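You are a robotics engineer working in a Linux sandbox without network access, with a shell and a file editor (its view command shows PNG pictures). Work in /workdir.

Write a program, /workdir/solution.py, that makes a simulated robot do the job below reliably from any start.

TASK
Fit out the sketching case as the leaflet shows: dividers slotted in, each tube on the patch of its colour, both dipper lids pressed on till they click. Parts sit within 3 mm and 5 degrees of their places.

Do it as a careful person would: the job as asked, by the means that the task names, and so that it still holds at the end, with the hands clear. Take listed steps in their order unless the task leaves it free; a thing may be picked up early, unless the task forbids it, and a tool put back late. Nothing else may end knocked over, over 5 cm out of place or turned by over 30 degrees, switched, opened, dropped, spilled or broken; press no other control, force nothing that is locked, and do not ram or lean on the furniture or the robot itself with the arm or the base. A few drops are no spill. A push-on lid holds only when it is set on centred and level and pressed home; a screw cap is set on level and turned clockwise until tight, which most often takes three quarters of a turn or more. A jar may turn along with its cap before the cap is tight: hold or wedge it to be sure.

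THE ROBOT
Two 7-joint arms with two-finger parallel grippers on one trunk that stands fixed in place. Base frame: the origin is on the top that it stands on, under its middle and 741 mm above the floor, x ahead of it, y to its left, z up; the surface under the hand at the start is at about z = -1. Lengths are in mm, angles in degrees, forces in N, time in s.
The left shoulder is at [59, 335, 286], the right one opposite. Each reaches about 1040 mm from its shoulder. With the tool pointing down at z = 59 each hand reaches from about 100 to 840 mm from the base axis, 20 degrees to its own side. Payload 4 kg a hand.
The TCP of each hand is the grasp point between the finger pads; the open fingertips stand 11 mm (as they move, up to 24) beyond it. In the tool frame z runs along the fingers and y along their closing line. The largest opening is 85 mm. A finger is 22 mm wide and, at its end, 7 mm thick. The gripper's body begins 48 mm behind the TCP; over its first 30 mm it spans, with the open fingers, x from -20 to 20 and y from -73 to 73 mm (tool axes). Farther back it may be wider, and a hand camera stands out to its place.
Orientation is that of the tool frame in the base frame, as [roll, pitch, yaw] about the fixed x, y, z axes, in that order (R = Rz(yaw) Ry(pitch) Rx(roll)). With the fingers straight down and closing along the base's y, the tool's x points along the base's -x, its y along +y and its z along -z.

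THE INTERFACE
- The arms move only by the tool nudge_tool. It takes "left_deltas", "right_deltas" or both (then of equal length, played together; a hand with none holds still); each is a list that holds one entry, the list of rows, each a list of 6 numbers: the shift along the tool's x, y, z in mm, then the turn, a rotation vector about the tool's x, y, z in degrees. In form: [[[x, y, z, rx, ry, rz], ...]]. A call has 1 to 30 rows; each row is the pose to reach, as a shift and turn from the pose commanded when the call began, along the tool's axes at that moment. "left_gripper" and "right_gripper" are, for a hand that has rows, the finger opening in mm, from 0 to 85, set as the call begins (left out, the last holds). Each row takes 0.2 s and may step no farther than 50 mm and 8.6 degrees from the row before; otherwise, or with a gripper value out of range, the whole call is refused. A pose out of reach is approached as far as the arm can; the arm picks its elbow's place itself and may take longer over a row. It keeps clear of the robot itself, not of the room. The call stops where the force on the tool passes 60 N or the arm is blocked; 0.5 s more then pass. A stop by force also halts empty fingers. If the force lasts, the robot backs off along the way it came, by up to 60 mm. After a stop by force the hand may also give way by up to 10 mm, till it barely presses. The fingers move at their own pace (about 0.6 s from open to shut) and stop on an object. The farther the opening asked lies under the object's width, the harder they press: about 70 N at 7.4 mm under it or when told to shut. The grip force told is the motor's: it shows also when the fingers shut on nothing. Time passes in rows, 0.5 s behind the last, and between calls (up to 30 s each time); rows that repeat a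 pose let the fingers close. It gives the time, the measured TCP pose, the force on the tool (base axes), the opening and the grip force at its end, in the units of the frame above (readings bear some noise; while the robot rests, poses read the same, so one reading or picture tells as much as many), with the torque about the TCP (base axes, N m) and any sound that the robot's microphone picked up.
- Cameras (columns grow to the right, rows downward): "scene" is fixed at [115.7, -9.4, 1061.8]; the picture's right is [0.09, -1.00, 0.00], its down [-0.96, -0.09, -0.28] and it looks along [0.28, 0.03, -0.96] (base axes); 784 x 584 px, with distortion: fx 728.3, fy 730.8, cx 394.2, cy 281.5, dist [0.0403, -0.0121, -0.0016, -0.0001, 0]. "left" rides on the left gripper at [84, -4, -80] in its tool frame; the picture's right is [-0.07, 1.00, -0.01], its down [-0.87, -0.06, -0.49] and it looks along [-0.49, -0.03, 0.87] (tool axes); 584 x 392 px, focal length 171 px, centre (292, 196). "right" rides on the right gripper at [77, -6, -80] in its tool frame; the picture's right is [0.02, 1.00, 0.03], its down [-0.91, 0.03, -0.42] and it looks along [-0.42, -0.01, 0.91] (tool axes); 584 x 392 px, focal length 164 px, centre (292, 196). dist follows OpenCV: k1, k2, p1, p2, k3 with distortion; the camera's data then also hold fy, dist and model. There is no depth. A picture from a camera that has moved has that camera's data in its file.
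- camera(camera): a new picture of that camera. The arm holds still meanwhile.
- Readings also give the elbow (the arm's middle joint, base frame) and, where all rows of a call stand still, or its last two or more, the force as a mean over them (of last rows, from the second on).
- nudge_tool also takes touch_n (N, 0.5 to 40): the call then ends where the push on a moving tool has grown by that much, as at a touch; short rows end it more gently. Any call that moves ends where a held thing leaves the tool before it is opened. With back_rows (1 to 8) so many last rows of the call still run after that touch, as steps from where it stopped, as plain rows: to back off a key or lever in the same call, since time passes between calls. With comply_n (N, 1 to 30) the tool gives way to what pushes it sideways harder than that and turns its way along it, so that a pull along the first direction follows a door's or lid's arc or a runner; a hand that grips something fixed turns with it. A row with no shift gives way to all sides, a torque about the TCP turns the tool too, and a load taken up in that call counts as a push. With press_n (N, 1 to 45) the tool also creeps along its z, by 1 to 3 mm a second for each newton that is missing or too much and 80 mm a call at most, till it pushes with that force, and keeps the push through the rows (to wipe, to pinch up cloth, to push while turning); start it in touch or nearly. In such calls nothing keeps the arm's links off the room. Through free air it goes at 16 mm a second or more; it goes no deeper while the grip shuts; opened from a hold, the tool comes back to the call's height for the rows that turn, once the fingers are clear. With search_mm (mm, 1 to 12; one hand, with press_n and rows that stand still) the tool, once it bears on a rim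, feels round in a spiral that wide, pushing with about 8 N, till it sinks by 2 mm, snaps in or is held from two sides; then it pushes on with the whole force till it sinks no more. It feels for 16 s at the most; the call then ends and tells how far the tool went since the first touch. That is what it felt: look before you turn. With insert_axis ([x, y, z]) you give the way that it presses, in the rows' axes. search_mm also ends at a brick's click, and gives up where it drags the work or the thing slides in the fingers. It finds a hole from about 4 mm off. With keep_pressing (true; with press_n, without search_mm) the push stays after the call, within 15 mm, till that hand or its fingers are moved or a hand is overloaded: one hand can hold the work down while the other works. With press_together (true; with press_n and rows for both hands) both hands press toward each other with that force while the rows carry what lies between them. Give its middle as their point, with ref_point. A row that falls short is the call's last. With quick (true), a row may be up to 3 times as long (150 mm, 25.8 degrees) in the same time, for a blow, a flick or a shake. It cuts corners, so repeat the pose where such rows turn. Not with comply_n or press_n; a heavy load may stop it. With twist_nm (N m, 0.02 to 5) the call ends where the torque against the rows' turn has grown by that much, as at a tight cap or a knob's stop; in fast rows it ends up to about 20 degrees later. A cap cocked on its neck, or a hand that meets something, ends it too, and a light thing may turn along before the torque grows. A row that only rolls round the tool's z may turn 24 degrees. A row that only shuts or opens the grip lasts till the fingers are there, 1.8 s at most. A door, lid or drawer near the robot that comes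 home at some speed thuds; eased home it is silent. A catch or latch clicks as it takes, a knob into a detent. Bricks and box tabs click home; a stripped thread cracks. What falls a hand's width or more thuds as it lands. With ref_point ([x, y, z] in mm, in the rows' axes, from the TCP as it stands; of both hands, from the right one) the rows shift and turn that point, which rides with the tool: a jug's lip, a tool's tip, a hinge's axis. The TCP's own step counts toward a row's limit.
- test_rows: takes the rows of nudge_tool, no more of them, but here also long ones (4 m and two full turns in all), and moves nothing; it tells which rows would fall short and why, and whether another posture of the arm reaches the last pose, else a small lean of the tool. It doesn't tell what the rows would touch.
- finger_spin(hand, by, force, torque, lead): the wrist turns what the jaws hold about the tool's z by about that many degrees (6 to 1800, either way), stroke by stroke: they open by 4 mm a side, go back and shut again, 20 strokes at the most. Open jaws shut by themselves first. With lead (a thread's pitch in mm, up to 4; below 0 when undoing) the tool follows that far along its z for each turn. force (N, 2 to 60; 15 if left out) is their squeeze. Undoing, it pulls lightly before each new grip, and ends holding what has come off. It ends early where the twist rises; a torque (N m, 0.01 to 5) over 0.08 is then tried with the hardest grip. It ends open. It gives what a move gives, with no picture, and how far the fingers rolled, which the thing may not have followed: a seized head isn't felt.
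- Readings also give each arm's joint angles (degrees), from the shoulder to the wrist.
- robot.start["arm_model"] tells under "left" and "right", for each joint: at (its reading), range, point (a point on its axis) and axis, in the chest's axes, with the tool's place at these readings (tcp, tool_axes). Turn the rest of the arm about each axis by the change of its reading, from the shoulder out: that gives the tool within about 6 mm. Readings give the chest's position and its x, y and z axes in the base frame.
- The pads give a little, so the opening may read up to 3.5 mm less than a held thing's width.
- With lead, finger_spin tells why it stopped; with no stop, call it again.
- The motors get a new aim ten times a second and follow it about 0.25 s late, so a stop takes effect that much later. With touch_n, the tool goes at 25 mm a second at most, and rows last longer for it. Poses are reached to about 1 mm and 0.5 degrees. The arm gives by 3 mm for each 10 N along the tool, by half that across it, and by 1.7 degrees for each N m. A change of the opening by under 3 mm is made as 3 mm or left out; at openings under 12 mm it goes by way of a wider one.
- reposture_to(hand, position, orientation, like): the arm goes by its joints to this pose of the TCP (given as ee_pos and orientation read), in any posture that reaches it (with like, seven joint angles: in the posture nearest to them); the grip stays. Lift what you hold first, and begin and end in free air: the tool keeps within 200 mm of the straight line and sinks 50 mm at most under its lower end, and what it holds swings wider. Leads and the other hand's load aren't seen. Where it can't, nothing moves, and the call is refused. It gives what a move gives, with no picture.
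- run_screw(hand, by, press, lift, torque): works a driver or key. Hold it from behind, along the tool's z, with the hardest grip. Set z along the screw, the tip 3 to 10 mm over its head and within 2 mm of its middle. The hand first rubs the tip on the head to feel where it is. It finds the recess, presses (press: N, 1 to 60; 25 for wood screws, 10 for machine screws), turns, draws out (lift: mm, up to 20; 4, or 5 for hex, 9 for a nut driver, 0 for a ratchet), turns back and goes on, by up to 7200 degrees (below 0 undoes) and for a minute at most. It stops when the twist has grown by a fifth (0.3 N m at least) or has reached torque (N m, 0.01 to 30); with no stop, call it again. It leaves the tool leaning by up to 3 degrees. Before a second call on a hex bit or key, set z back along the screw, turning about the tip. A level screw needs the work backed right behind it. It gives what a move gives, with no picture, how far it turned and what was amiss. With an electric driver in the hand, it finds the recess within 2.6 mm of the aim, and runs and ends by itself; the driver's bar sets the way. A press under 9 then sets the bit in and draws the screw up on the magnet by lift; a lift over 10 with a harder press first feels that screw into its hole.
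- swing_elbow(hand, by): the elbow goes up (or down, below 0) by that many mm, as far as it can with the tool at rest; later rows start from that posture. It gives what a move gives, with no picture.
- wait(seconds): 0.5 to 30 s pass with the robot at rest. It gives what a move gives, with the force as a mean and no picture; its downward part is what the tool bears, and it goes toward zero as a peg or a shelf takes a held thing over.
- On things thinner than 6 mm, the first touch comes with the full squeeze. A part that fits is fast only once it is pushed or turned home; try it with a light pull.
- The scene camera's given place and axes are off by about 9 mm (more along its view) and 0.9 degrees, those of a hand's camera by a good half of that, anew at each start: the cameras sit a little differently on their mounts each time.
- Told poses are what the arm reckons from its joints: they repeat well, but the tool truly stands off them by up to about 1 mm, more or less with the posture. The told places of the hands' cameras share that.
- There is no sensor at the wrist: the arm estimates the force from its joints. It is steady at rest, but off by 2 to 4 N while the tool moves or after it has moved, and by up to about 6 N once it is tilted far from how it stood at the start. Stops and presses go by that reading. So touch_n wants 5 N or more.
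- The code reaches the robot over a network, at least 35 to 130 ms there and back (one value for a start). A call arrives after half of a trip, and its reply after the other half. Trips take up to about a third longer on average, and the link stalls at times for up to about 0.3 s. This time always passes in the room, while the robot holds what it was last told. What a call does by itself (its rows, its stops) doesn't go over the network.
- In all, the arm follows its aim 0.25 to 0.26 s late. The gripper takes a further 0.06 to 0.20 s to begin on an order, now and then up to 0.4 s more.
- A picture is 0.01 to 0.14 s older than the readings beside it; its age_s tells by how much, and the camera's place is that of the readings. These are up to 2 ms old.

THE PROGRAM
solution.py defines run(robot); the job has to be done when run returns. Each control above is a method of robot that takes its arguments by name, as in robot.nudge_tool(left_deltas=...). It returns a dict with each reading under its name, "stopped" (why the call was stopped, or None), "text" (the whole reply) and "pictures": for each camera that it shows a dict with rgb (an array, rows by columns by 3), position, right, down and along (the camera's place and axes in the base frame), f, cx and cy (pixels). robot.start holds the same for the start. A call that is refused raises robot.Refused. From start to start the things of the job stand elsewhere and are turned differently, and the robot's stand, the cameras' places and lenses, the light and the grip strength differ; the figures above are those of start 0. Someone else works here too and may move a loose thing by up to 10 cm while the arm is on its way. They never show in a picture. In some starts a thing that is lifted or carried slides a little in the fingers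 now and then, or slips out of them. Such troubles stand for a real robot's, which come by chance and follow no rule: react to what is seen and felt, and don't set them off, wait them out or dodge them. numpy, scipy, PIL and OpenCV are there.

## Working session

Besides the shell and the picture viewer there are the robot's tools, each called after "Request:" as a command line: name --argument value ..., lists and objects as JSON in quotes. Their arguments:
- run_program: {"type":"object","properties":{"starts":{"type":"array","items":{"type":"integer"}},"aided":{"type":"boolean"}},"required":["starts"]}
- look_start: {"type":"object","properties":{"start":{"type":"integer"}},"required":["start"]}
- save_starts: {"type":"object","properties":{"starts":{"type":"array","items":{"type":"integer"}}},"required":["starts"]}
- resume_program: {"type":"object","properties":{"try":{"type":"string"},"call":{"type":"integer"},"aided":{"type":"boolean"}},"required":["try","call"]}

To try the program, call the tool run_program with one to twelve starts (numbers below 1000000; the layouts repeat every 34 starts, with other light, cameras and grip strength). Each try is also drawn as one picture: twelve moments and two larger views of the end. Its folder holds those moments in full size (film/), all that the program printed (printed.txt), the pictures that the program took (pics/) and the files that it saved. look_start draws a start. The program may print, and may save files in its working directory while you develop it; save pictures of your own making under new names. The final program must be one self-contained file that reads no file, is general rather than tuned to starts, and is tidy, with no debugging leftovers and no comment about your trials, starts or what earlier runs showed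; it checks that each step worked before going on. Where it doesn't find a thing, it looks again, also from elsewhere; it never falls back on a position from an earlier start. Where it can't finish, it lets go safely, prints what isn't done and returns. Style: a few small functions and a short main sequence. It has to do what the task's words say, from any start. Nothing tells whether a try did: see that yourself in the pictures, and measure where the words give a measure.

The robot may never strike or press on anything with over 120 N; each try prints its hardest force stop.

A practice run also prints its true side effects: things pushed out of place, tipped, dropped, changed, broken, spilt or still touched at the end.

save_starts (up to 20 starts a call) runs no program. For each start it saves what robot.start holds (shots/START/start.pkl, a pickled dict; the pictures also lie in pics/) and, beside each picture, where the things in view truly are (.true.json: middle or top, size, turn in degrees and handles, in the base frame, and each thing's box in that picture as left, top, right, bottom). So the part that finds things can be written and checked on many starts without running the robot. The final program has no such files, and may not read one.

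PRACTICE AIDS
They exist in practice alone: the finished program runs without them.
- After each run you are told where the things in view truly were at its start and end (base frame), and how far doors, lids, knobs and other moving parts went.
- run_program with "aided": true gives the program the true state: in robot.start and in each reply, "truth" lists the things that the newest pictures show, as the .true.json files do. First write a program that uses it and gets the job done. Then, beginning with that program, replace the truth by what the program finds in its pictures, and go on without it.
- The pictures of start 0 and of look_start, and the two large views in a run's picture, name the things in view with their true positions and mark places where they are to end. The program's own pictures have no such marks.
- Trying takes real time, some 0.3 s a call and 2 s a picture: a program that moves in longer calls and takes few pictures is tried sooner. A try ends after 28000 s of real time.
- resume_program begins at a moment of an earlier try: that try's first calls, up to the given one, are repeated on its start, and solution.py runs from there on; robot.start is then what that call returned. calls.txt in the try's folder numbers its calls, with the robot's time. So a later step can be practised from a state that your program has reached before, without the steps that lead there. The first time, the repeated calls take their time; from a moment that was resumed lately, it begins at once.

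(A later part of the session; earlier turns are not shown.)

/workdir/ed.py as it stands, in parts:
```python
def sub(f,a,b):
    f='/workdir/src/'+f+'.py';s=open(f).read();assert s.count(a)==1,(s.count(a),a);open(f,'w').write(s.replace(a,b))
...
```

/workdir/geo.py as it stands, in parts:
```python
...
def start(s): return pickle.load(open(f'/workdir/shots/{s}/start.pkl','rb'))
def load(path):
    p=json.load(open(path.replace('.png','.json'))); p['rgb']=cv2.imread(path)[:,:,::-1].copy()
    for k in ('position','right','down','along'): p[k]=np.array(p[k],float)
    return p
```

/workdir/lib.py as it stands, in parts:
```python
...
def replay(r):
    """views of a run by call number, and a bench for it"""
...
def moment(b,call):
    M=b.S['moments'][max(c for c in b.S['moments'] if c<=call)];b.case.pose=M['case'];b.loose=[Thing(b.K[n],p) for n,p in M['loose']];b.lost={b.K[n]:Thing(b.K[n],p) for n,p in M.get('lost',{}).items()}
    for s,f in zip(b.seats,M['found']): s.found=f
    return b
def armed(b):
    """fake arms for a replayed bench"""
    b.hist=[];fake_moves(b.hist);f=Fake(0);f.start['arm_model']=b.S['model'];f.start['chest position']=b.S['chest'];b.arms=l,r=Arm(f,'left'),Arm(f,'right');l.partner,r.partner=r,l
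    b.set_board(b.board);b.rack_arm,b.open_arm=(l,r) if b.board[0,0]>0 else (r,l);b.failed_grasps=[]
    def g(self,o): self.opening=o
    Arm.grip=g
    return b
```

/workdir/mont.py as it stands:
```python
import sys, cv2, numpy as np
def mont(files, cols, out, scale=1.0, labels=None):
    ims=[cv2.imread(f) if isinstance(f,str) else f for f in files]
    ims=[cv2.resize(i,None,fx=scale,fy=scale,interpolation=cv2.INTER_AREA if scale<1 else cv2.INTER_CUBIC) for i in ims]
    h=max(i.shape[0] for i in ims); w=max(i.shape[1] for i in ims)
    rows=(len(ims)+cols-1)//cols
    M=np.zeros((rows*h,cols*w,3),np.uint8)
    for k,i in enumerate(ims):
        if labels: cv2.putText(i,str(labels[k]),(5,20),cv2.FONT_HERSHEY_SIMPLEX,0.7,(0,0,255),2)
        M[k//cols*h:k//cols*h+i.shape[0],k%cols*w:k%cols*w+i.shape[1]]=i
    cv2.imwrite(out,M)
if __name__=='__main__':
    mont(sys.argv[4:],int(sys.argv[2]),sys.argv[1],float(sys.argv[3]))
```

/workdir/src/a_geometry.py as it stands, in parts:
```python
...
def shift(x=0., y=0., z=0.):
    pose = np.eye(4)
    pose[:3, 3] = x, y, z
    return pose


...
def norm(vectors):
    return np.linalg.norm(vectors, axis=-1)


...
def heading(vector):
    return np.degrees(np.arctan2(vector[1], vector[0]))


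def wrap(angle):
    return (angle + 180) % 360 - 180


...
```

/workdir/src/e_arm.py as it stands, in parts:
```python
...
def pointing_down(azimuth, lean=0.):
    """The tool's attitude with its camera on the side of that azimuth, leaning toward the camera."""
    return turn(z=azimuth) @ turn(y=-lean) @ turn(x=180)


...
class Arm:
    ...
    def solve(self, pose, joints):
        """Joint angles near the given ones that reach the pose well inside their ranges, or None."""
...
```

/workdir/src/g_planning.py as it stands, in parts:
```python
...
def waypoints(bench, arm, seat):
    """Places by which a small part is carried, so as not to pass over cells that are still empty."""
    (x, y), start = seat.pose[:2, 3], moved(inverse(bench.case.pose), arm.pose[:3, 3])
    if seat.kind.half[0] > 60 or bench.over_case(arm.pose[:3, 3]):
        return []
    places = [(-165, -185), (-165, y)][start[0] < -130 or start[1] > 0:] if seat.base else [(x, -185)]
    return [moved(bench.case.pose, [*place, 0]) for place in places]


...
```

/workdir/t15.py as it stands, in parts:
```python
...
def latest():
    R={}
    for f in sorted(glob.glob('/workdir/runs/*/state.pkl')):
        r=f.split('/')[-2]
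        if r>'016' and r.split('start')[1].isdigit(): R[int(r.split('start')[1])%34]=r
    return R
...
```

```bash
cd /workdir && cat src/i_job.py src/z_debug.py; echo ------; cat exp/drops.py; echo ------; cat mkresume.py; echo ------; cat lib.py; echo -----; cat t15.py; cat lg.sh; cat show.py; cat ed.py
```

```text
# ---------------------------------------------------------------- checking and correcting

def locate(bench, seat, views):
    """The part that shows in or near a seat, or None."""
    pose = bench.case.pose @ seat.pose
    others = [thing for thing in bench.around(pose[:3, 3]) if thing.shape is not seat.kind or norm(thing.position - pose[:3, 3]) > 15]
    part = identify(seat.kind, pose, views, others)
    log('SEAT', seat.kind.name, difference(pose, part.pose) * seat.kind.fixable, 'support', part.support, STATE['both'])  #D
    true_seat(bench, seat)  #D
    return part if part.support > .6 * SEEN_WELL else None


def misfit(bench, seat, part):
    """How far a part is from its place, as a share of the 3 mm and 5 degrees that are allowed."""
    miss = difference(bench.case.pose @ seat.pose, part.pose) * seat.kind.fixable
    miss[2] -= np.clip(miss[2], -1, 1.5)  # within what the pictures can tell of heights
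    return max(norm(miss[:3]) / 3, norm(miss[3:]) / 5)


def touch_top(bench, arm, part, goal):
    """Set the fingertips on a part that lies in the case, on a spot from where it can be slid to the goal."""
    kind = part.shape
    level = shift(*(part.position - goal[:3, 3])) @ about(goal[:3, 3], rotvec(part.pose @ inverse(goal)) * UP) @ goal
    tools = [level @ kind.pressing @ turn(z=spin) for spin in range(0, 360, 90 if kind.round else 180)]
    tools = [shift(*(goal - level)[:2, 3] * share) @ tool for share in (0, .3, .6, 1) for tool in tools]
    tool = min(tools, key=lambda pose: effort(arm.pose, pose) + 99 * (finger_room([bench.case], pose, kind.straddle) < .7))
    arm.grip(kind.straddle)
    arm.travel(shift(z=40) @ tool)
    arm.feel(shift(z=4) @ tool, touch_n=5)
    if not arm.stopped:
        arm.feel(shift(z=min(0, goal[2, 3] - level[2, 3]) - 3) @ tool, speed=10, touch_n=5)


def slide_home(bench, arm, seat, part):
    """Bear lightly on a part and slide it to its place."""
    goal = bench.case.pose @ seat.pose
    touch_top(bench, arm, part, goal)
    spin = rotvec(goal @ inverse(part.pose)) * UP * (not seat.kind.round)
    end = shift(*(goal - part.pose)[:2, 3]) @ about(part.position, spin) @ arm.pose
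    force = 12 if seat.kind.family == 'divider' else 5
    arm.bear(force)
    for _ in range(2):
        arm.feel(shift(z=arm.pose[2, 3] - end[2, 3]) @ end, speed=5)
    arm.bear(-force)
    bench.rise(arm)


def press_lid(bench, arm, lid):
    """Press a lid ever harder until it clicks."""
    touch_top(bench, arm, lid, lid.pose)
    start, pushed = arm.force[2], 0
    while not arm.clicked and arm.force[2] - start < 42 and pushed < 70:
        arm.bear(7)
        pushed += 7
    arm.bear(-pushed)
    bench.rise(arm)


def settle(bench, arm, seat):
    """Look at the part in its seat, press it on if it is a lid, and slide it until it is well within its limits."""
    fast, seat.found = seat.base is None or seat.found is not None, None
    for allowed in (.55, .55, .7, .7, .95, .95):
        views = [arm.picture()] + side_views(arm, moved(bench.case.pose, seat.pose[:3, 3]), arm.pose)
        bench.follow_case(views, [Thing(seat.kind, bench.case.pose @ seat.pose)])
        part = locate(bench, seat, views)
        if part is None:
            raise Trouble('it is not in its seat')
        off, fast = misfit(bench, seat, part), fast or arm.clicked
        if off > (5 if fast else 2):
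            break
        if not fast:
            press_lid(bench, arm, part)
        elif off > allowed:
            slide_home(bench, arm, seat, part)
        else:
            seat.found = inverse(bench.case.pose) @ part.pose
            return
    bench.loose.append(part)
    raise Trouble('it does not sit as it should')


def revisit(bench, seat):
    """See that a part that was put in earlier still sits right."""
    arm, pose = bench.open_arm, bench.case.pose @ seat.pose
    bench.park(arm.partner)
    arm.grip(60)
    arm.travel(shift(*pose[:2, 3], bench.board[2, 3] + 85) @ pointing_down(heading(pose[:3, 3] - arm.shoulder) - 60 * arm.side))
    bench.lost[seat.kind] = Thing(seat.kind, pose)
    settle(bench, arm, seat)


# ---------------------------------------------------------------- the job

def recover(bench):
    """After a trouble: hands clear, and nothing in them."""
    for arm in sorted(bench.arms, key=lambda arm: bool(arm.held)):
        with contextlib.suppress(Trouble):
            if tilt(arm.pose) > 20 and not arm.held:
                arm.move(arm.pose @ shift(z=-60), speed=60)
            bench.rise(arm)
            if arm.held:
                check_hold(bench, arm, arm.picture())
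                bench.park(arm.partner)
                put_aside(bench, arm)


def put_in(bench, seat):
    """One attempt at filling a seat."""
    bench.overview()
    if bench.missing(seat.kind):
        bench.look_for(seat.kind)
        if seat.base and not any(bench.over_case(part.position) for part in bench.loose):
            revisit(bench, seat.base)
    arm = pick(bench, seat)
    lean = min(tilt(seat.pose @ symmetry @ inverse(arm.held.pose)) for symmetry in seat.kind.symmetries)
    if lean > (32 if seat.kind.family == 'divider' else 95):
        arm = hand_over(bench, arm, seat)
    arm.clicked = False
    place(bench, arm, seat)
    settle(bench, arm, seat)


def fill(bench, seat):
    """Put a part in its seat, beginning anew after each trouble."""
    for attempt in range(8):
        try:
            return put_in(bench, seat)
        except Trouble as trouble:
            print(f'{seat.kind.name}: {str(trouble)[:50]}')
            log('TROUBLE', seat.kind.name, trouble)  #D
            recover(bench)
            dump(bench, 'retry')  #D
            if any(arm.held for arm in bench.arms): raise Trouble('stuck')  #D
            if 'nowhere' in str(trouble) or 'neither' in str(trouble): return  #D


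def run(robot):
    bench = Bench(robot)
    bench.take_stock()
    finish(bench)


def finish(bench):
    for seat in bench.seats:
        if seat.found is None and (seat.base is None or seat.base.found is not None):
            dump(bench, seat.kind.name)  #D
            fill(bench, seat)
    for arm in bench.arms:
        bench.park(arm)
    dump(bench, 'end')  #D
    print('Not done:', [seat.kind.name for seat in bench.seats if seat.found is None])
def guarded(f):  #D
    def g(robot):  #D
        try: f(robot)  #D
        except Exception as e:  #D
            import traceback; log(traceback.format_exc()); print('CRASH', repr(e))  #D
    return g  #D
run = guarded(run)  #D
------
DROP=dict(divider=.3,tube=.3,dipper=.5,lid=.5,soap=.4,tape=.4,sponge=.4,brush=.5)
def sabotage(bench, arm, stops):
    rng=STATE.setdefault('rng',np.random.default_rng(int(bench.scale*1e6)))
    if rng.random()>DROP[arm.held.shape.family]: return
    path=[arm.pose,*stops];L=np.array([norm((a-b)[:3,3]) for a,b in zip(path,stops)]);k=rng.choice(len(L),p=L/L.sum())
    for s in stops[:k]: arm.visit(s)
    q=arm.posture(stops[k])
    if q is None: return
    q=arm.joints+rng.uniform(.1,1)*(q-arm.joints);P=above(bench,arm.chain(q)[0],arm.held,52)
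    if not arm.visit(P): return
    log('SABOTAGE',arm.held.shape.name,moved(inverse(bench.board),P[:3,3]))
    arm.grip(arm.held.width+5);arm.grip(0)
    raise Trouble('dropped on purpose')
------
"""python3 mkresume.py RUN [CALL] -> exp/state.py with restore(robot)"""
import sys,pickle,base64,glob
r=sys.argv[1];n=int(r.split('start')[1].split('_')[0])
S=pickle.load(open(f'runs/{r}/state.pkl','rb'));S.pop('seen');M=S.pop('moments',{})
if len(sys.argv)>2: k=max(c for c in M if c<=int(sys.argv[2]));S.update(M[k]);print('state of call',k)
if 'model' not in S:
    st=pickle.load(open(f'shots/{n}/start.pkl','rb'));S['model']=st['arm_model'];S['chest']=st['chest position']
open('exp/state.py','w').write('''
def restore(robot):
    import base64
    S=pickle.loads(base64.b64decode(%r))
    robot.start['arm_model']=S['model'];robot.start['chest position']=S['chest']
    b=Bench.__new__(Bench);b.arms=l,r=Arm(robot,'left'),Arm(robot,'right');l.partner,r.partner=r,l
    b.scale=sc=S['scale'];b.set_board(S['board']);b.case=Thing(Shape(empty_case(),sc),S['case']);b.ground=Thing(Shape(GROUND,sc),b.board);b.seats=leaflet(sc)
    b.K=K={x.kind.name:x.kind for x in b.seats};b.loose=[Thing(K[n],p) for n,p in S.get('loose',())]
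    for x,f in zip(b.seats,S.get('found',())): x.found=f
    b.rack_arm,b.open_arm=(l,r) if b.board[0,0]>0 else (r,l);b.last_place=b.case.position;b.outward=heading(b.board[:,0]*np.sign(b.board[0,0]))
    for a in b.arms: a.lens.mount,a.lens.balance=S['lens'][a.name]
    STATE['calls']=0
    return b
'''%base64.b64encode(pickle.dumps(S)).decode())
------
import os;os.environ["OPENBLAS_NUM_THREADS"]="1"
import pickle,glob,sys,time
from mont import mont
for f in sorted(glob.glob('/workdir/src/[a-z]_*.py')): exec(compile(open(f).read(),f,'exec'))
np.set_printoptions(suppress=True,precision=2,linewidth=200)
def data(s):
    f=sorted(glob.glob(f'/workdir/runs/0[01]*_start{s}/views.pkl'))[-1]
    D=pickle.load(open(f,'rb'));D['lens']={h:Lens() for h in ('left','right')};D['V']=[]
    for v in D['views']:
        T=shift(*v['p']);T[:3,:3]=v['R'];w=View(v,D['lens'][v['hand']],Thing(gripper(round(v['w'])),T));w.tag=v['tag'];w.hand=v['hand'];D['V'].append(w)
    return D
STARTS=[0,1,2,3,4,5,6,7,8,9,10,11,12,13,19,24]
def draw(view,things,s=2,crop=None,reach=1.5,others=(),size=None):
    pts=[]
    for t in things:
        o=Outline(t,view,reach,others)
        pts+=[(p,(0,255,0) if st>.5 and abs(off)<.7 else (0,0,255)) for p,off,st in zip(o.pixels,o.offset,o.strength)]
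    x0,y0,x1,y1=0,0,584,300
    if crop:
        c=view.project(things[0].position);x0,y0=int(c[0]-crop),int(c[1]-crop);x1,y1=x0+2*crop,y0+2*crop
    M=np.float32([[s,0,s*(.5-x0)-.5],[0,s,s*(.5-y0)-.5]])
    im=cv2.warpAffine((view.rgb*view.lens.balance).clip(0,255).astype(np.uint8)[:,:,::-1],M,(int(s*(x1-x0)),int(s*(y1-y0))),flags=cv2.INTER_CUBIC)
    for p,c in pts:
        q=np.round(M@[*p,1]).astype(int);cv2.circle(im,tuple(int(a) for a in q),1 if s>2.5 else 0,c,-1)
    return im
def plane(v,T,ra,rb,res,tick=10,gain=1.):
    A=np.arange(*ra,res);B=np.arange(*rb,res);AA,BB=np.meshgrid(A,B)
    P=moved(T,np.stack([AA,BB,0*AA],-1))
    vs=v if isinstance(v,list) else [v]
    im=np.mean([w.colours(w.project(P)) for w in vs],0)
    im=(im*gain).clip(0,255).astype(np.uint8)[:,:,::-1].copy()
    if not tick: return im
    for t in range(int(np.ceil(ra[0]/tick))*tick,int(ra[1]),tick):
        u=int(round((t-ra[0])/res));cv2.putText(im,str(t),(u-10,12),0,.35,(0,255,255))
        for t2 in range(int(np.ceil(rb[0]/tick))*tick,int(rb[1]),tick): cv2.circle(im,(u,int(round((t2-rb[0])/res))),1,(255,255,0),-1)
    for t in range(int(np.ceil(rb[0]/tick))*tick,int(rb[1]),tick):
        u=int(round((t-rb[0])/res));cv2.putText(im,str(t),(2,u+4),0,.35,(0,255,255))
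    return im
def caldata(s,f='cal2.pkl'):
    D=data(s);cal=pickle.load(open('/workdir/'+f,'rb'));D['case']={};D['sc']={}
    for h in ('left','right'):
        T,sc,m,w=cal[s,h];D['lens'][h].mount=m;D['lens'][h].balance=np.float32(np.array([185,180,170])/w);D['case'][h]=T;D['sc'][h]=sc
    D['rack'],D['loose']=('left','right') if abs(D['yaw'])<90 else ('right','left')
    return D
def dimrows(make,dims,scale,shape):
    """displacement (n,3,k) of the shape's samples per unit of each dim"""
    base=make(**dims);W=[]
    J=np.zeros((len(shape.points),3,len(dims)))
    dS=[[ (np.array(b[1],float)-np.array(a[1],float))/.01*scale for a,b in zip(base,make(**{**dims,k:dims[k]+.01}))] for k in dims]
    for i,(o,p,d) in enumerate(zip(shape.owner,shape.points,shape.along)):
        C=shape.hulls[o].points;t=(C-p)@d;on=norm(C-p-t[:,None]*d)<1e-4
        a=np.flatnonzero(on&(t<0))[0];b=np.flatnonzero(on&(t>0))[0];f=-t[a]/(t[b]-t[a])
        J[i]=np.array([s[o][a]*(1-f)+s[o][b]*f for s in dS]).T
    return J
def fitdims(make,dims,jobs,reaches,sig=2.,cal=False,fixed=()):
    """jobs: dicts with pose, scale, views, leeway, others"""
    d0=np.array(list(dims.values()),float);dims=dict(dims);K=len(dims)
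    sg=np.array([1e-4 if k in fixed else sig for k in dims])
    for reach in reaches:
        H=np.diag(1/sg**2);g=-(np.array(list(dims.values()))-d0)/sg**2;back=[];per=[]
        for j in jobs:
            sh=Shape(make(**dims),j['scale']);th=Thing(sh,j['pose']);J=dimrows(make,dims,j['scale'],sh);j['thing']=th
            O=[Outline(th,v,reach,j.get('others',())) for v in j['views']]
            A=np.vstack([np.c_[sensitivity(th.pose,o.points,o.gradients()),-sensitivity(o.view.pose,o.points,o.gradients()),(o.gradients()*(o.points-th.position)).sum(1)] for o in O])[:,:13 if cal else 6]
            B=np.vstack([np.einsum('nj,njk->nk',o.gradients()@th.pose[:3,:3],J[o.index]) for o in O])
            r=np.concatenate([o.offset for o in O]);w=np.concatenate([o.length*o.strength*(.3+.7*o.match)/(1+(o.offset/max(.3,reach/5))**2) for o in O])
            N=inverse((A.T*w)@A+np.diag(1/np.square(j['leeway'])));AB=(A.T*w)@B;Ar=(A.T*w)@r
            Hj=(B.T*w)@B-AB.T@N@AB;gj=(B.T*w)@r-AB.T@N@Ar;H+=Hj;g+=gj;back.append((N,AB,Ar));per.append(np.linalg.solve(Hj+np.diag(1/sg**2),gj));j['mad']=np.median(abs(r[w>.1]))
        dd=np.linalg.solve(H,g);dims={k:v+x for (k,v),x in zip(dims.items(),dd)}
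        for j,(N,AB,Ar) in zip(jobs,back):
            st=N@(Ar-AB@dd);j['pose']=nudged(j['pose'],st)
            if cal: L=j['views'][0].lens;L.mount=nudged(L.mount,st[6:]);j['scale']*=1+st[12]
    print(' '.join('%s=%.2f(%.2f)'%(k,v,s) for (k,v),s in zip(dims.items(),np.std(per,0))))
    return dims
def aimed(v,p,half,px=300):
    """the view re-aimed at a point, upright"""
    d=unit(p-v.pose[:3,3]);r=unit(np.cross(d,UP));T=shift(*p);T[:3,:3]=np.transpose([r,np.cross(d,r),d])
    return plane(v,T,(-half,half),(-half,half),2*half/px,0,1.15)
def truths(s):
    import json
    out=[]
    for s2 in (s%34,s%34+34):
        for f in glob.glob(f'/workdir/shots/{s2}/pics/*.true.json'):
            d=json.load(open(f));d=d if isinstance(d,list) else d['things']
            for t in d:
                if not any(t['name']==u['name'] and norm(np.subtract(t['centre'],u['centre']))<15 for u in out) and 'centre' in t: out.append(t)
    return out
def named(name,T): return [t for t in T if all(w in t['name'] for w in name.split()) and (name!='dipper' or 'lid' not in t['name'])]
def log(*a): pass
class Fake:
    class Refused(Exception): pass
    def __init__(s,n): s.start=pickle.load(open(f'/workdir/shots/{n}/start.pkl','rb'));s.start.setdefault('stopped',None);s.start.setdefault('text','')
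def fake_moves(hist):
    def rep(self,pose,joints): hist.append((self.name[0],int(abs(joints-self.joints).max())));self.pose,self.joints=pose,joints
    def mv(self,*poses,**k): self.pose=poses[-1];q=self.solve(self.pose,self.joints);self.joints=q if q is not None else self.joints
    Arm.reposture=rep;Arm.move=mv;Arm.picture=lambda self: self.joints
def replay(r):
    """views of a run by call number, and a bench for it"""
    import json
    d=glob.glob(f'/workdir/runs/{r}')[0];S=pickle.load(open(d+'/state.pkl','rb'));L={};V={}
    for h,(m,w) in S['lens'].items(): L[h]=Lens();L[h].mount,L[h].balance=m,w
    class Lazy(dict):
        def __missing__(s,n):
            i,e=next((i,e) for i,e in enumerate(S['seen']) if e['n']==n);f=sorted(glob.glob(d+'/pics/*.png'),key=lambda f:int(f.split('/')[-1].split('_')[0]))[3+i][:-4];p=json.load(open(f+'.json'));p['rgb']=cv2.imread(f+'.png')[:,:,::-1]
            v=s[n]=View(p,L[e['hand']],*([Thing(gripper(round(e['w'])),e['tool'])] if 'w' in e else []));v.number=n;v.hand=e['hand'];return v
    b=Bench.__new__(Bench);b.scale=sc=S['scale'];b.board=S['board'];b.case=Thing(Shape(empty_case(),sc),S['case']);b.ground=Thing(Shape(GROUND,sc),b.board);b.stands=Thing(Shape(stands(),sc),b.board);b.seats=leaflet(sc);b.loose=[]
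    b.K={x.kind.name:x.kind for x in b.seats};b.V=Lazy();b.N=[e['n'] for e in S['seen']];b.S=S
    return b
def moment(b,call):
    M=b.S['moments'][max(c for c in b.S['moments'] if c<=call)];b.case.pose=M['case'];b.loose=[Thing(b.K[n],p) for n,p in M['loose']];b.lost={b.K[n]:Thing(b.K[n],p) for n,p in M.get('lost',{}).items()}
    for s,f in zip(b.seats,M['found']): s.found=f
    return b
def armed(b):
    """fake arms for a replayed bench"""
    b.hist=[];fake_moves(b.hist);f=Fake(0);f.start['arm_model']=b.S['model'];f.start['chest position']=b.S['chest'];b.arms=l,r=Arm(f,'left'),Arm(f,'right');l.partner,r.partner=r,l
    b.set_board(b.board);b.rack_arm,b.open_arm=(l,r) if b.board[0,0]>0 else (r,l);b.failed_grasps=[]
    def g(self,o): self.opening=o
    Arm.grip=g
    return b
-----
from lib import *
from multiprocessing import Pool
def one(r):
    b=replay(r);armed(moment(b,min(b.S['moments'])));line=[];t=time.time()
    for seat in b.seats:
        try:
            for a in sorted(b.arms,key=lambda a:a.pose[2,3]): b.park(a)
            part,arm,(cost,g,tool,op)=choose(b,seat)
            arm.opening=op;h=hover_pose(b,tool);n=len(side_views(arm,part.position,h));arm.travel(h,2);b.loose.remove(part)
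            arm.held=g.hold;arm.move(above(b,tool,g.hold,55));T=way_in(b,arm,seat,g.hold,tool)[1];st=T is None
            if st: arm.travel(above(b,spare_place(b,arm),g.hold,50))
            else: carry(b,arm,seat)
            arm.held=None
            if cost>25 or st or n==0 or arm is not b.arms_for(part.position)[0]: line.append('%s%s%d%s%s t%d'%(seat.kind.name[:3],arm.name[0].upper(),cost,'*'*(2-n),'S'*st,tilt(tool)))
        except Trouble as e:
            line.append(seat.kind.name+':'+str(e))
            for a in b.arms: a.held=None
        seat.found=seat.pose
    print(r,*line,'%.0fs'%(time.time()-t),len(b.hist),sep='  ',flush=True)
def latest():
    R={}
    for f in sorted(glob.glob('/workdir/runs/*/state.pkl')):
        r=f.split('/')[-2]
        if r>'016' and r.split('start')[1].isdigit(): R[int(r.split('start')[1])%34]=r
    return R
if __name__=='__main__':
    R=latest();Pool(2).map(one,[R[int(a)] for a in sys.argv[1:] or sorted(R)],1)
#!/bin/bash
# lg.sh RUN FROM-PATTERN NLINES : compact log
sed -n "/$2/,\$p" runs/$1/log.txt | head -${3:-30} | sed -E 's/ M \[[^]]*\]//; s/ J \[[^]]*\]//; s/ t [0-9.]+//; s/\((left|right) hand\): //; s/the force on the tool changed by/touch/; /^ *\. /s/([0-9]\.[0-9])[0-9]/\1/g' | cut -c1-${4:-170}
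from lib import *
b=replay(sys.argv[1]);ns=[min(b.N,key=lambda k:abs(k-int(a))) for a in sys.argv[2:]]
ims=[(b.V[n].rgb*b.V[n].lens.balance).clip(0,255).astype(np.uint8)[20:350,110:480,::-1].copy() for n in ns]
mont(ims,min(3,len(ns)),'v/s.png',1.3,ns)
def sub(f,a,b):
    f='/workdir/src/'+f+'.py';s=open(f).read();assert s.count(a)==1,(s.count(a),a);open(f,'w').write(s.replace(a,b))
def cut(f,a,b,new):
    f='/workdir/src/'+f+'.py';s=open(f).read();assert s.count(a)==1,(s.count(a),a);i=s.index(a);j=s.index(b,i) if b else len(s);open(f,'w').write(s[:i]+new+s[j:])
```

```bash
cd /workdir && python3 - <<'E'
from ed import *
sub('g_planning',"[start[0] < -130 or start[1] > 0:]","[int(start[0] < -130 or start[1] > 0):]")
E
time timeout 550 python3 t15.py 2>&1 | cut -c1-260
```

```text
018_start1  greR27 t9  bluR28 t9  22s  102
018_start3  greR51S t3  24s  101
018_start5  greR28 t15  tapR55S t24  26s  95
018_start8  redL28 t5  31s  109
018_start12  bluR55*S t22  bruL22** t30  22s  112
016_start14  whiR55*S t20  greR40 t5  bluR41** t28  dipR30** t30  34s  106
016_start16  yelR67*S t23  30s  101
016_start15  short divider:neither hand can take it  whiR29* t13  greR55** t30  bluR56**S t17  redR28 t15  bruL16** t30  56s  98
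016_start17  whiR27 t5  bluR66*S t19  lidR77* t14  27s  97
016_start18  whiR34 t16  bluR38** t19  redR44* t1  lidR52* t20  25s  96
017_start20  whiR46* t23  bluR28 t17  26s  100
016_start21  greR29 t15  bluR36* t11  yelR97S t22  spoR34* t30  27s  103
016_start22  greR28 t15  bluR36* t11  yelR68* t23  23s  102
016_start23  bluR62*S t21  24s  99
016_start25  whiR25 t8  bluR58*S t14  20s  96
018_start26  whiR26 t8  bluR66*S t23  19s  97
016_start27  redR28* t11  yelR33 t15  21s  109
real	4m2.894s
user	7m45.247s
sys	0m0.204s
```

```bash
cd /workdir && cat > t25.py <<'E'
from lib import *
from t15 import latest
R=latest()
for k in sorted(R):
    b=replay(R[k]);armed(moment(b,min(b.S['moments'])))
    d=lambda p:min(norm((p.position-a.shoulder)[:2]) for a in b.arms)
    print(k,b.board[:3,3].round(),round(heading(b.board[:,0])),[(p.shape.name[:3],int(d(p))) for p in sorted(b.loose,key=d)[:5]],len(b.loose))
print(b.arms[0].model)
a=b.arms[1]
for r in range(100,300,20):
    print(r,[(az,l) for l in (0,) for az in range(0,360,45) if a.solve(shift(59+r,-335,20)@pointing_down(az,l),np.array([0,35,0,100,0,45,wrap(az)])) is not None])
E
python3 t25.py; ls runs | tr '\n' ' '
```

```text
1 [461.  70.   6.] 7 [('bru', 202), ('gre', 238), ('bru', 250), ('tap', 282), ('blu', 287)] 20
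3 [446.  80.  13.] 6 [('bru', 181), ('bru', 232), ('red', 235), ('lid', 309), ('dip', 327)] 20
5 [426.  54.   9.] 6 [('bru', 161), ('tap', 188), ('bru', 212), ('gre', 254), ('dip', 268)] 20
8 [498.   3.  13.] -174 [('red', 215), ('spo', 339), ('dip', 339), ('yel', 350), ('soa', 409)] 20
12 [385.  67.  14.] 6 [('bru', 130), ('blu', 175), ('bru', 178), ('tap', 224), ('lid', 258)] 20
14 [393. -19.  16.] -6 [('blu', 128), ('dip', 155), ('whi', 169), ('bru', 206), ('spo', 216)] 20
15 [362.   8.   9.] 0 [('bru', 124), ('gre', 149), ('blu', 156), ('bru', 174), ('whi', 225)] 20
16 [436. -45.   7.] -7 [('yel', 183), ('lid', 216), ('dip', 217), ('spo', 244), ('bru', 247)] 20
17 [435.  21.   9.] 1 [('blu', 175), ('bru', 206), ('lid', 245), ('bru', 253), ('whi', 270)] 20
18 [437.  20.  12.] -3 [('blu', 159), ('lid', 162), ('bru', 217), ('bru', 267), ('dip', 267)] 20
20 [452. -11.  12.] -4 [('whi', 173), ('dip', 197), ('bru', 240), ('blu', 265), ('tap', 279)] 20
21 [458.  21.  11.] -1 [('spo', 188), ('blu', 193), ('bru', 241), ('bru', 289), ('tap', 314)] 20
22 [443.  48.  10.] 1 [('blu', 192), ('bru', 211), ('yel', 237), ('bru', 260), ('whi', 299)] 20
23 [437.  71.  10.] 5 [('bru', 184), ('blu', 194), ('bru', 233), ('spo', 251), ('lid', 318)] 20
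25 [483.  33.  16.] 2 [('blu', 210), ('bru', 240), ('lid', 282), ('bru', 289), ('tap', 299)] 20
26 [516.  36.  12.] 3 [('blu', 251), ('bru', 271), ('lid', 311), ('bru', 321), ('gre', 367)] 20
27 [484. -33.   9.] -4 [('yel', 221), ('lid', 254), ('bru', 290), ('whi', 298), ('bru', 337)] 20
{'at': array([  3.15,  15.18, -24.1 ,  97.12,   6.59,  69.06, 151.14]), 'range': array([[-175.,  175.],
       [-126.,  126.],
       [-175.,  175.],
       [   2.,  145.],
       [-175.,  175.],
       [-117.,  117.],
       [-175.,  175.]]), 'point': array([[  60. ,  330. , -128.3],
       [  60.3,  335.4,    0. ],
       [ 115.6,  338.7,  203.1],
       [ 167.8,  330. ,  406.8],
       [ 335.5,  230.4,  333.1],
       [ 422.1,  182.5,  295.3],
       [ 422.1,  182.3,  127.9]]), 'axis': array([[ 0.  ,  0.  , -1.  ],
       [ 0.05,  1.  ,  0.  ],
       [ 0.26, -0.01,  0.97],
       [ 0.44,  0.89, -0.11],
       [ 0.82, -0.45, -0.36],
       [ 0.48,  0.88,  0.  ],
       [ 0.  ,  0.  , -1.  ]]), 'slides': array([0., 0., 0., 0., 0., 0., 0.]), 'tcp': array([422.2, 182.3, -14.2]), 'tool_axes': array([[-1., -0., -0.],
       [-0.,  1.,  0.],
       [ 0.,  0., -1.]])}
100 []
120 []
140 []
160 []
180 []
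200 []
220 []
240 []
260 []
280 [(0, 0), (45, 0), (90, 0), (135, 0), (225, 0), (270, 0), (315, 0)]
003_start1 004_start0 006_start0 006_start34 007_start0 008_start0 008_start24 008_start8 009_start0 009_start6 010_start1 010_start10 010_start11 010_start12 010_start13 010_start19 010_start2 010_start3 010_start4 010_start5 010_start7 010_start9 011_start24 011_start4 012_start24 012_start4 013_start1 013_start6 013_start8 014_start1 014_start6 014_start8 015_start8 016_start14 016_start15 016_start16 016_start17 016_start18 016_start20 016_start21 016_start22 016_start23 016_start25 016_start26 016_start27 017_start1 017_start20 017_start26 017_start8 018_start1 018_start12 018_start26 018_start3 018_start5 018_start8 
```

View /workdir/shots/15/pics/000_scene.png

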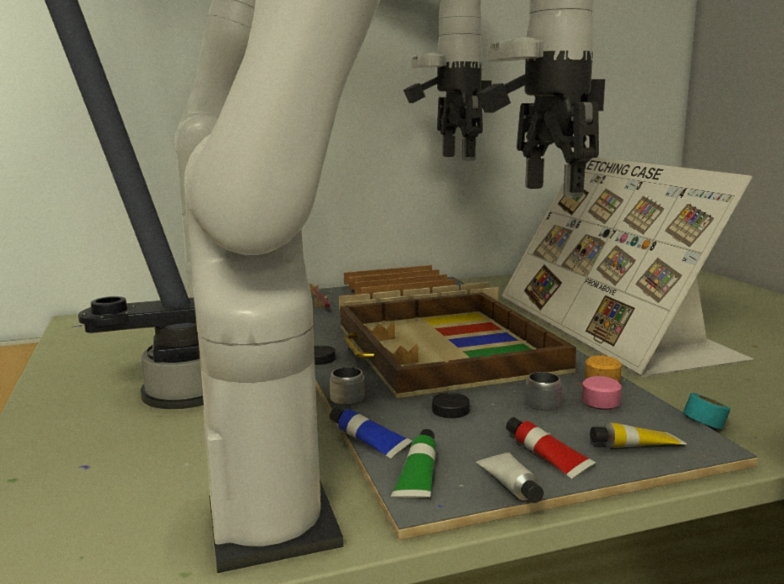

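```bash
cd /workdir && cat mont.py; python3 - <<'E'
from lib import *
import json
ims=[cv2.resize(cv2.imread(f'shots/{n}/pics/000_scene.png'),(300,224),interpolation=cv2.INTER_AREA) for n in range(36)]
mont(ims,6,'v/s.png',1,list(range(36)))
for n in range(0,54):
    p=json.load(open(f'shots/{n}/pics/000_scene.json'));print(n,np.round(p['position']).astype(int),int(p['f']),'d'*('dist' in p),p.get('model',''),end=' | ')
E
```

```text
import sys, cv2, numpy as np
def mont(files, cols, out, scale=1.0, labels=None):
    ims=[cv2.imread(f) if isinstance(f,str) else f for f in files]
    ims=[cv2.resize(i,None,fx=scale,fy=scale,interpolation=cv2.INTER_AREA if scale<1 else cv2.INTER_CUBIC) for i in ims]
    h=max(i.shape[0] for i in ims); w=max(i.shape[1] for i in ims)
    rows=(len(ims)+cols-1)//cols
    M=np.zeros((rows*h,cols*w,3),np.uint8)
    for k,i in enumerate(ims):
        if labels: cv2.putText(i,str(labels[k]),(5,20),cv2.FONT_HERSHEY_SIMPLEX,0.7,(0,0,255),2)
        M[k//cols*h:k//cols*h+i.shape[0],k%cols*w:k%cols*w+i.shape[1]]=i
    cv2.imwrite(out,M)
if __name__=='__main__':
    mont(sys.argv[4:],int(sys.argv[2]),sys.argv[1],float(sys.argv[3]))
0 [ 116   -9 1062] 728 d radial | 1 [ 297 -877  323] 821 d radial | 2 [-1054 -2302   857] 805 d radial | 3 [ 234 -782  444] 727 d radial | 4 [ 266 -813  489] 678 d radial | 5 [  70 -747  507] 701 d radial | 6 [ 150 -836  509] 691 d radial | 7 [ 184 -875  519] 630 d radial | 8 [891 794 481] 714 d radial | 9 [   26 -1120   686] 813 d radial | 10 [  28 -911  335] 663 d radial | 11 [ 218 -832  519] 658 d radial | 12 [ 269 -856  564] 662 d radial | 13 [ -147 -1508   696] 813 d radial | 14 [ -914 -1172   544] 805 d radial | 15 [   5 -873  343] 697 d radial | 16 [ -266 -1086   608] 797 d radial | 17 [ 283 -892  324] 598 d radial |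 18 [ 111   14 1057] 545 d radial | 19 [848 848 374] 666 d radial | 20 [ 176 -858  451] 784 d radial | 21 [ -710 -1238   453] 829 d radial | 22 [ 298 -841  558] 642 d radial | 23 [ 286 -876  314] 789 d radial | 24 [ -70 -776  318] 771 d radial | 25 [  105 -1122   690] 829 d radial | 26 [  -13 -1137   582] 789 d radial | 27 [ 196 -901  320] 799 d radial | 28 [ 401 -842  550] 668 d radial | 29 [ 190   22 1083] 607 d radial | 30 [  -92 -1099   383] 813 d radial | 31 [  -5 -814  521] 692 d radial | 32 [ 189 -880  552] 629 d radial | 33 [ -582 -1703  1051] 773 d radial | 34 [  90 -833  424] 667 d radial | 35 [   4 -816  318] 813 d radial | 36 [ -604 -1782  1000] 821 d radial | 37 [   75 -1117   444] 781 d radial | 38 [ 259 -822  443] 675 d radial | 39 [ 316 -823  416] 745 d radial | 40 [ 175 -859  487] 688 d radial | 41 [  93 -878  431] 647 d radial | 42 [1135  660  417] 662 d radial | 43 [ 203 -868  449] 766 d radial | 44 [ 123   88 1129] 606 d radial | 45 [ 104 -854  402] 684 d radial | 46 [ 378 -889  465] 624 d radial | 47 [ -87 -787  353] 757 d radial | 48 [ -645 -1928   801] 821 d radial | 49 [-655 -869  366] 797 d radial | 50 [-415 -509  505] 685 d radial | 51 [   1 -816  418] 736 d radial | 52 [ -53 -781  330] 659 d radial | 53 [1254  581  486] 654 d radial | 
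```

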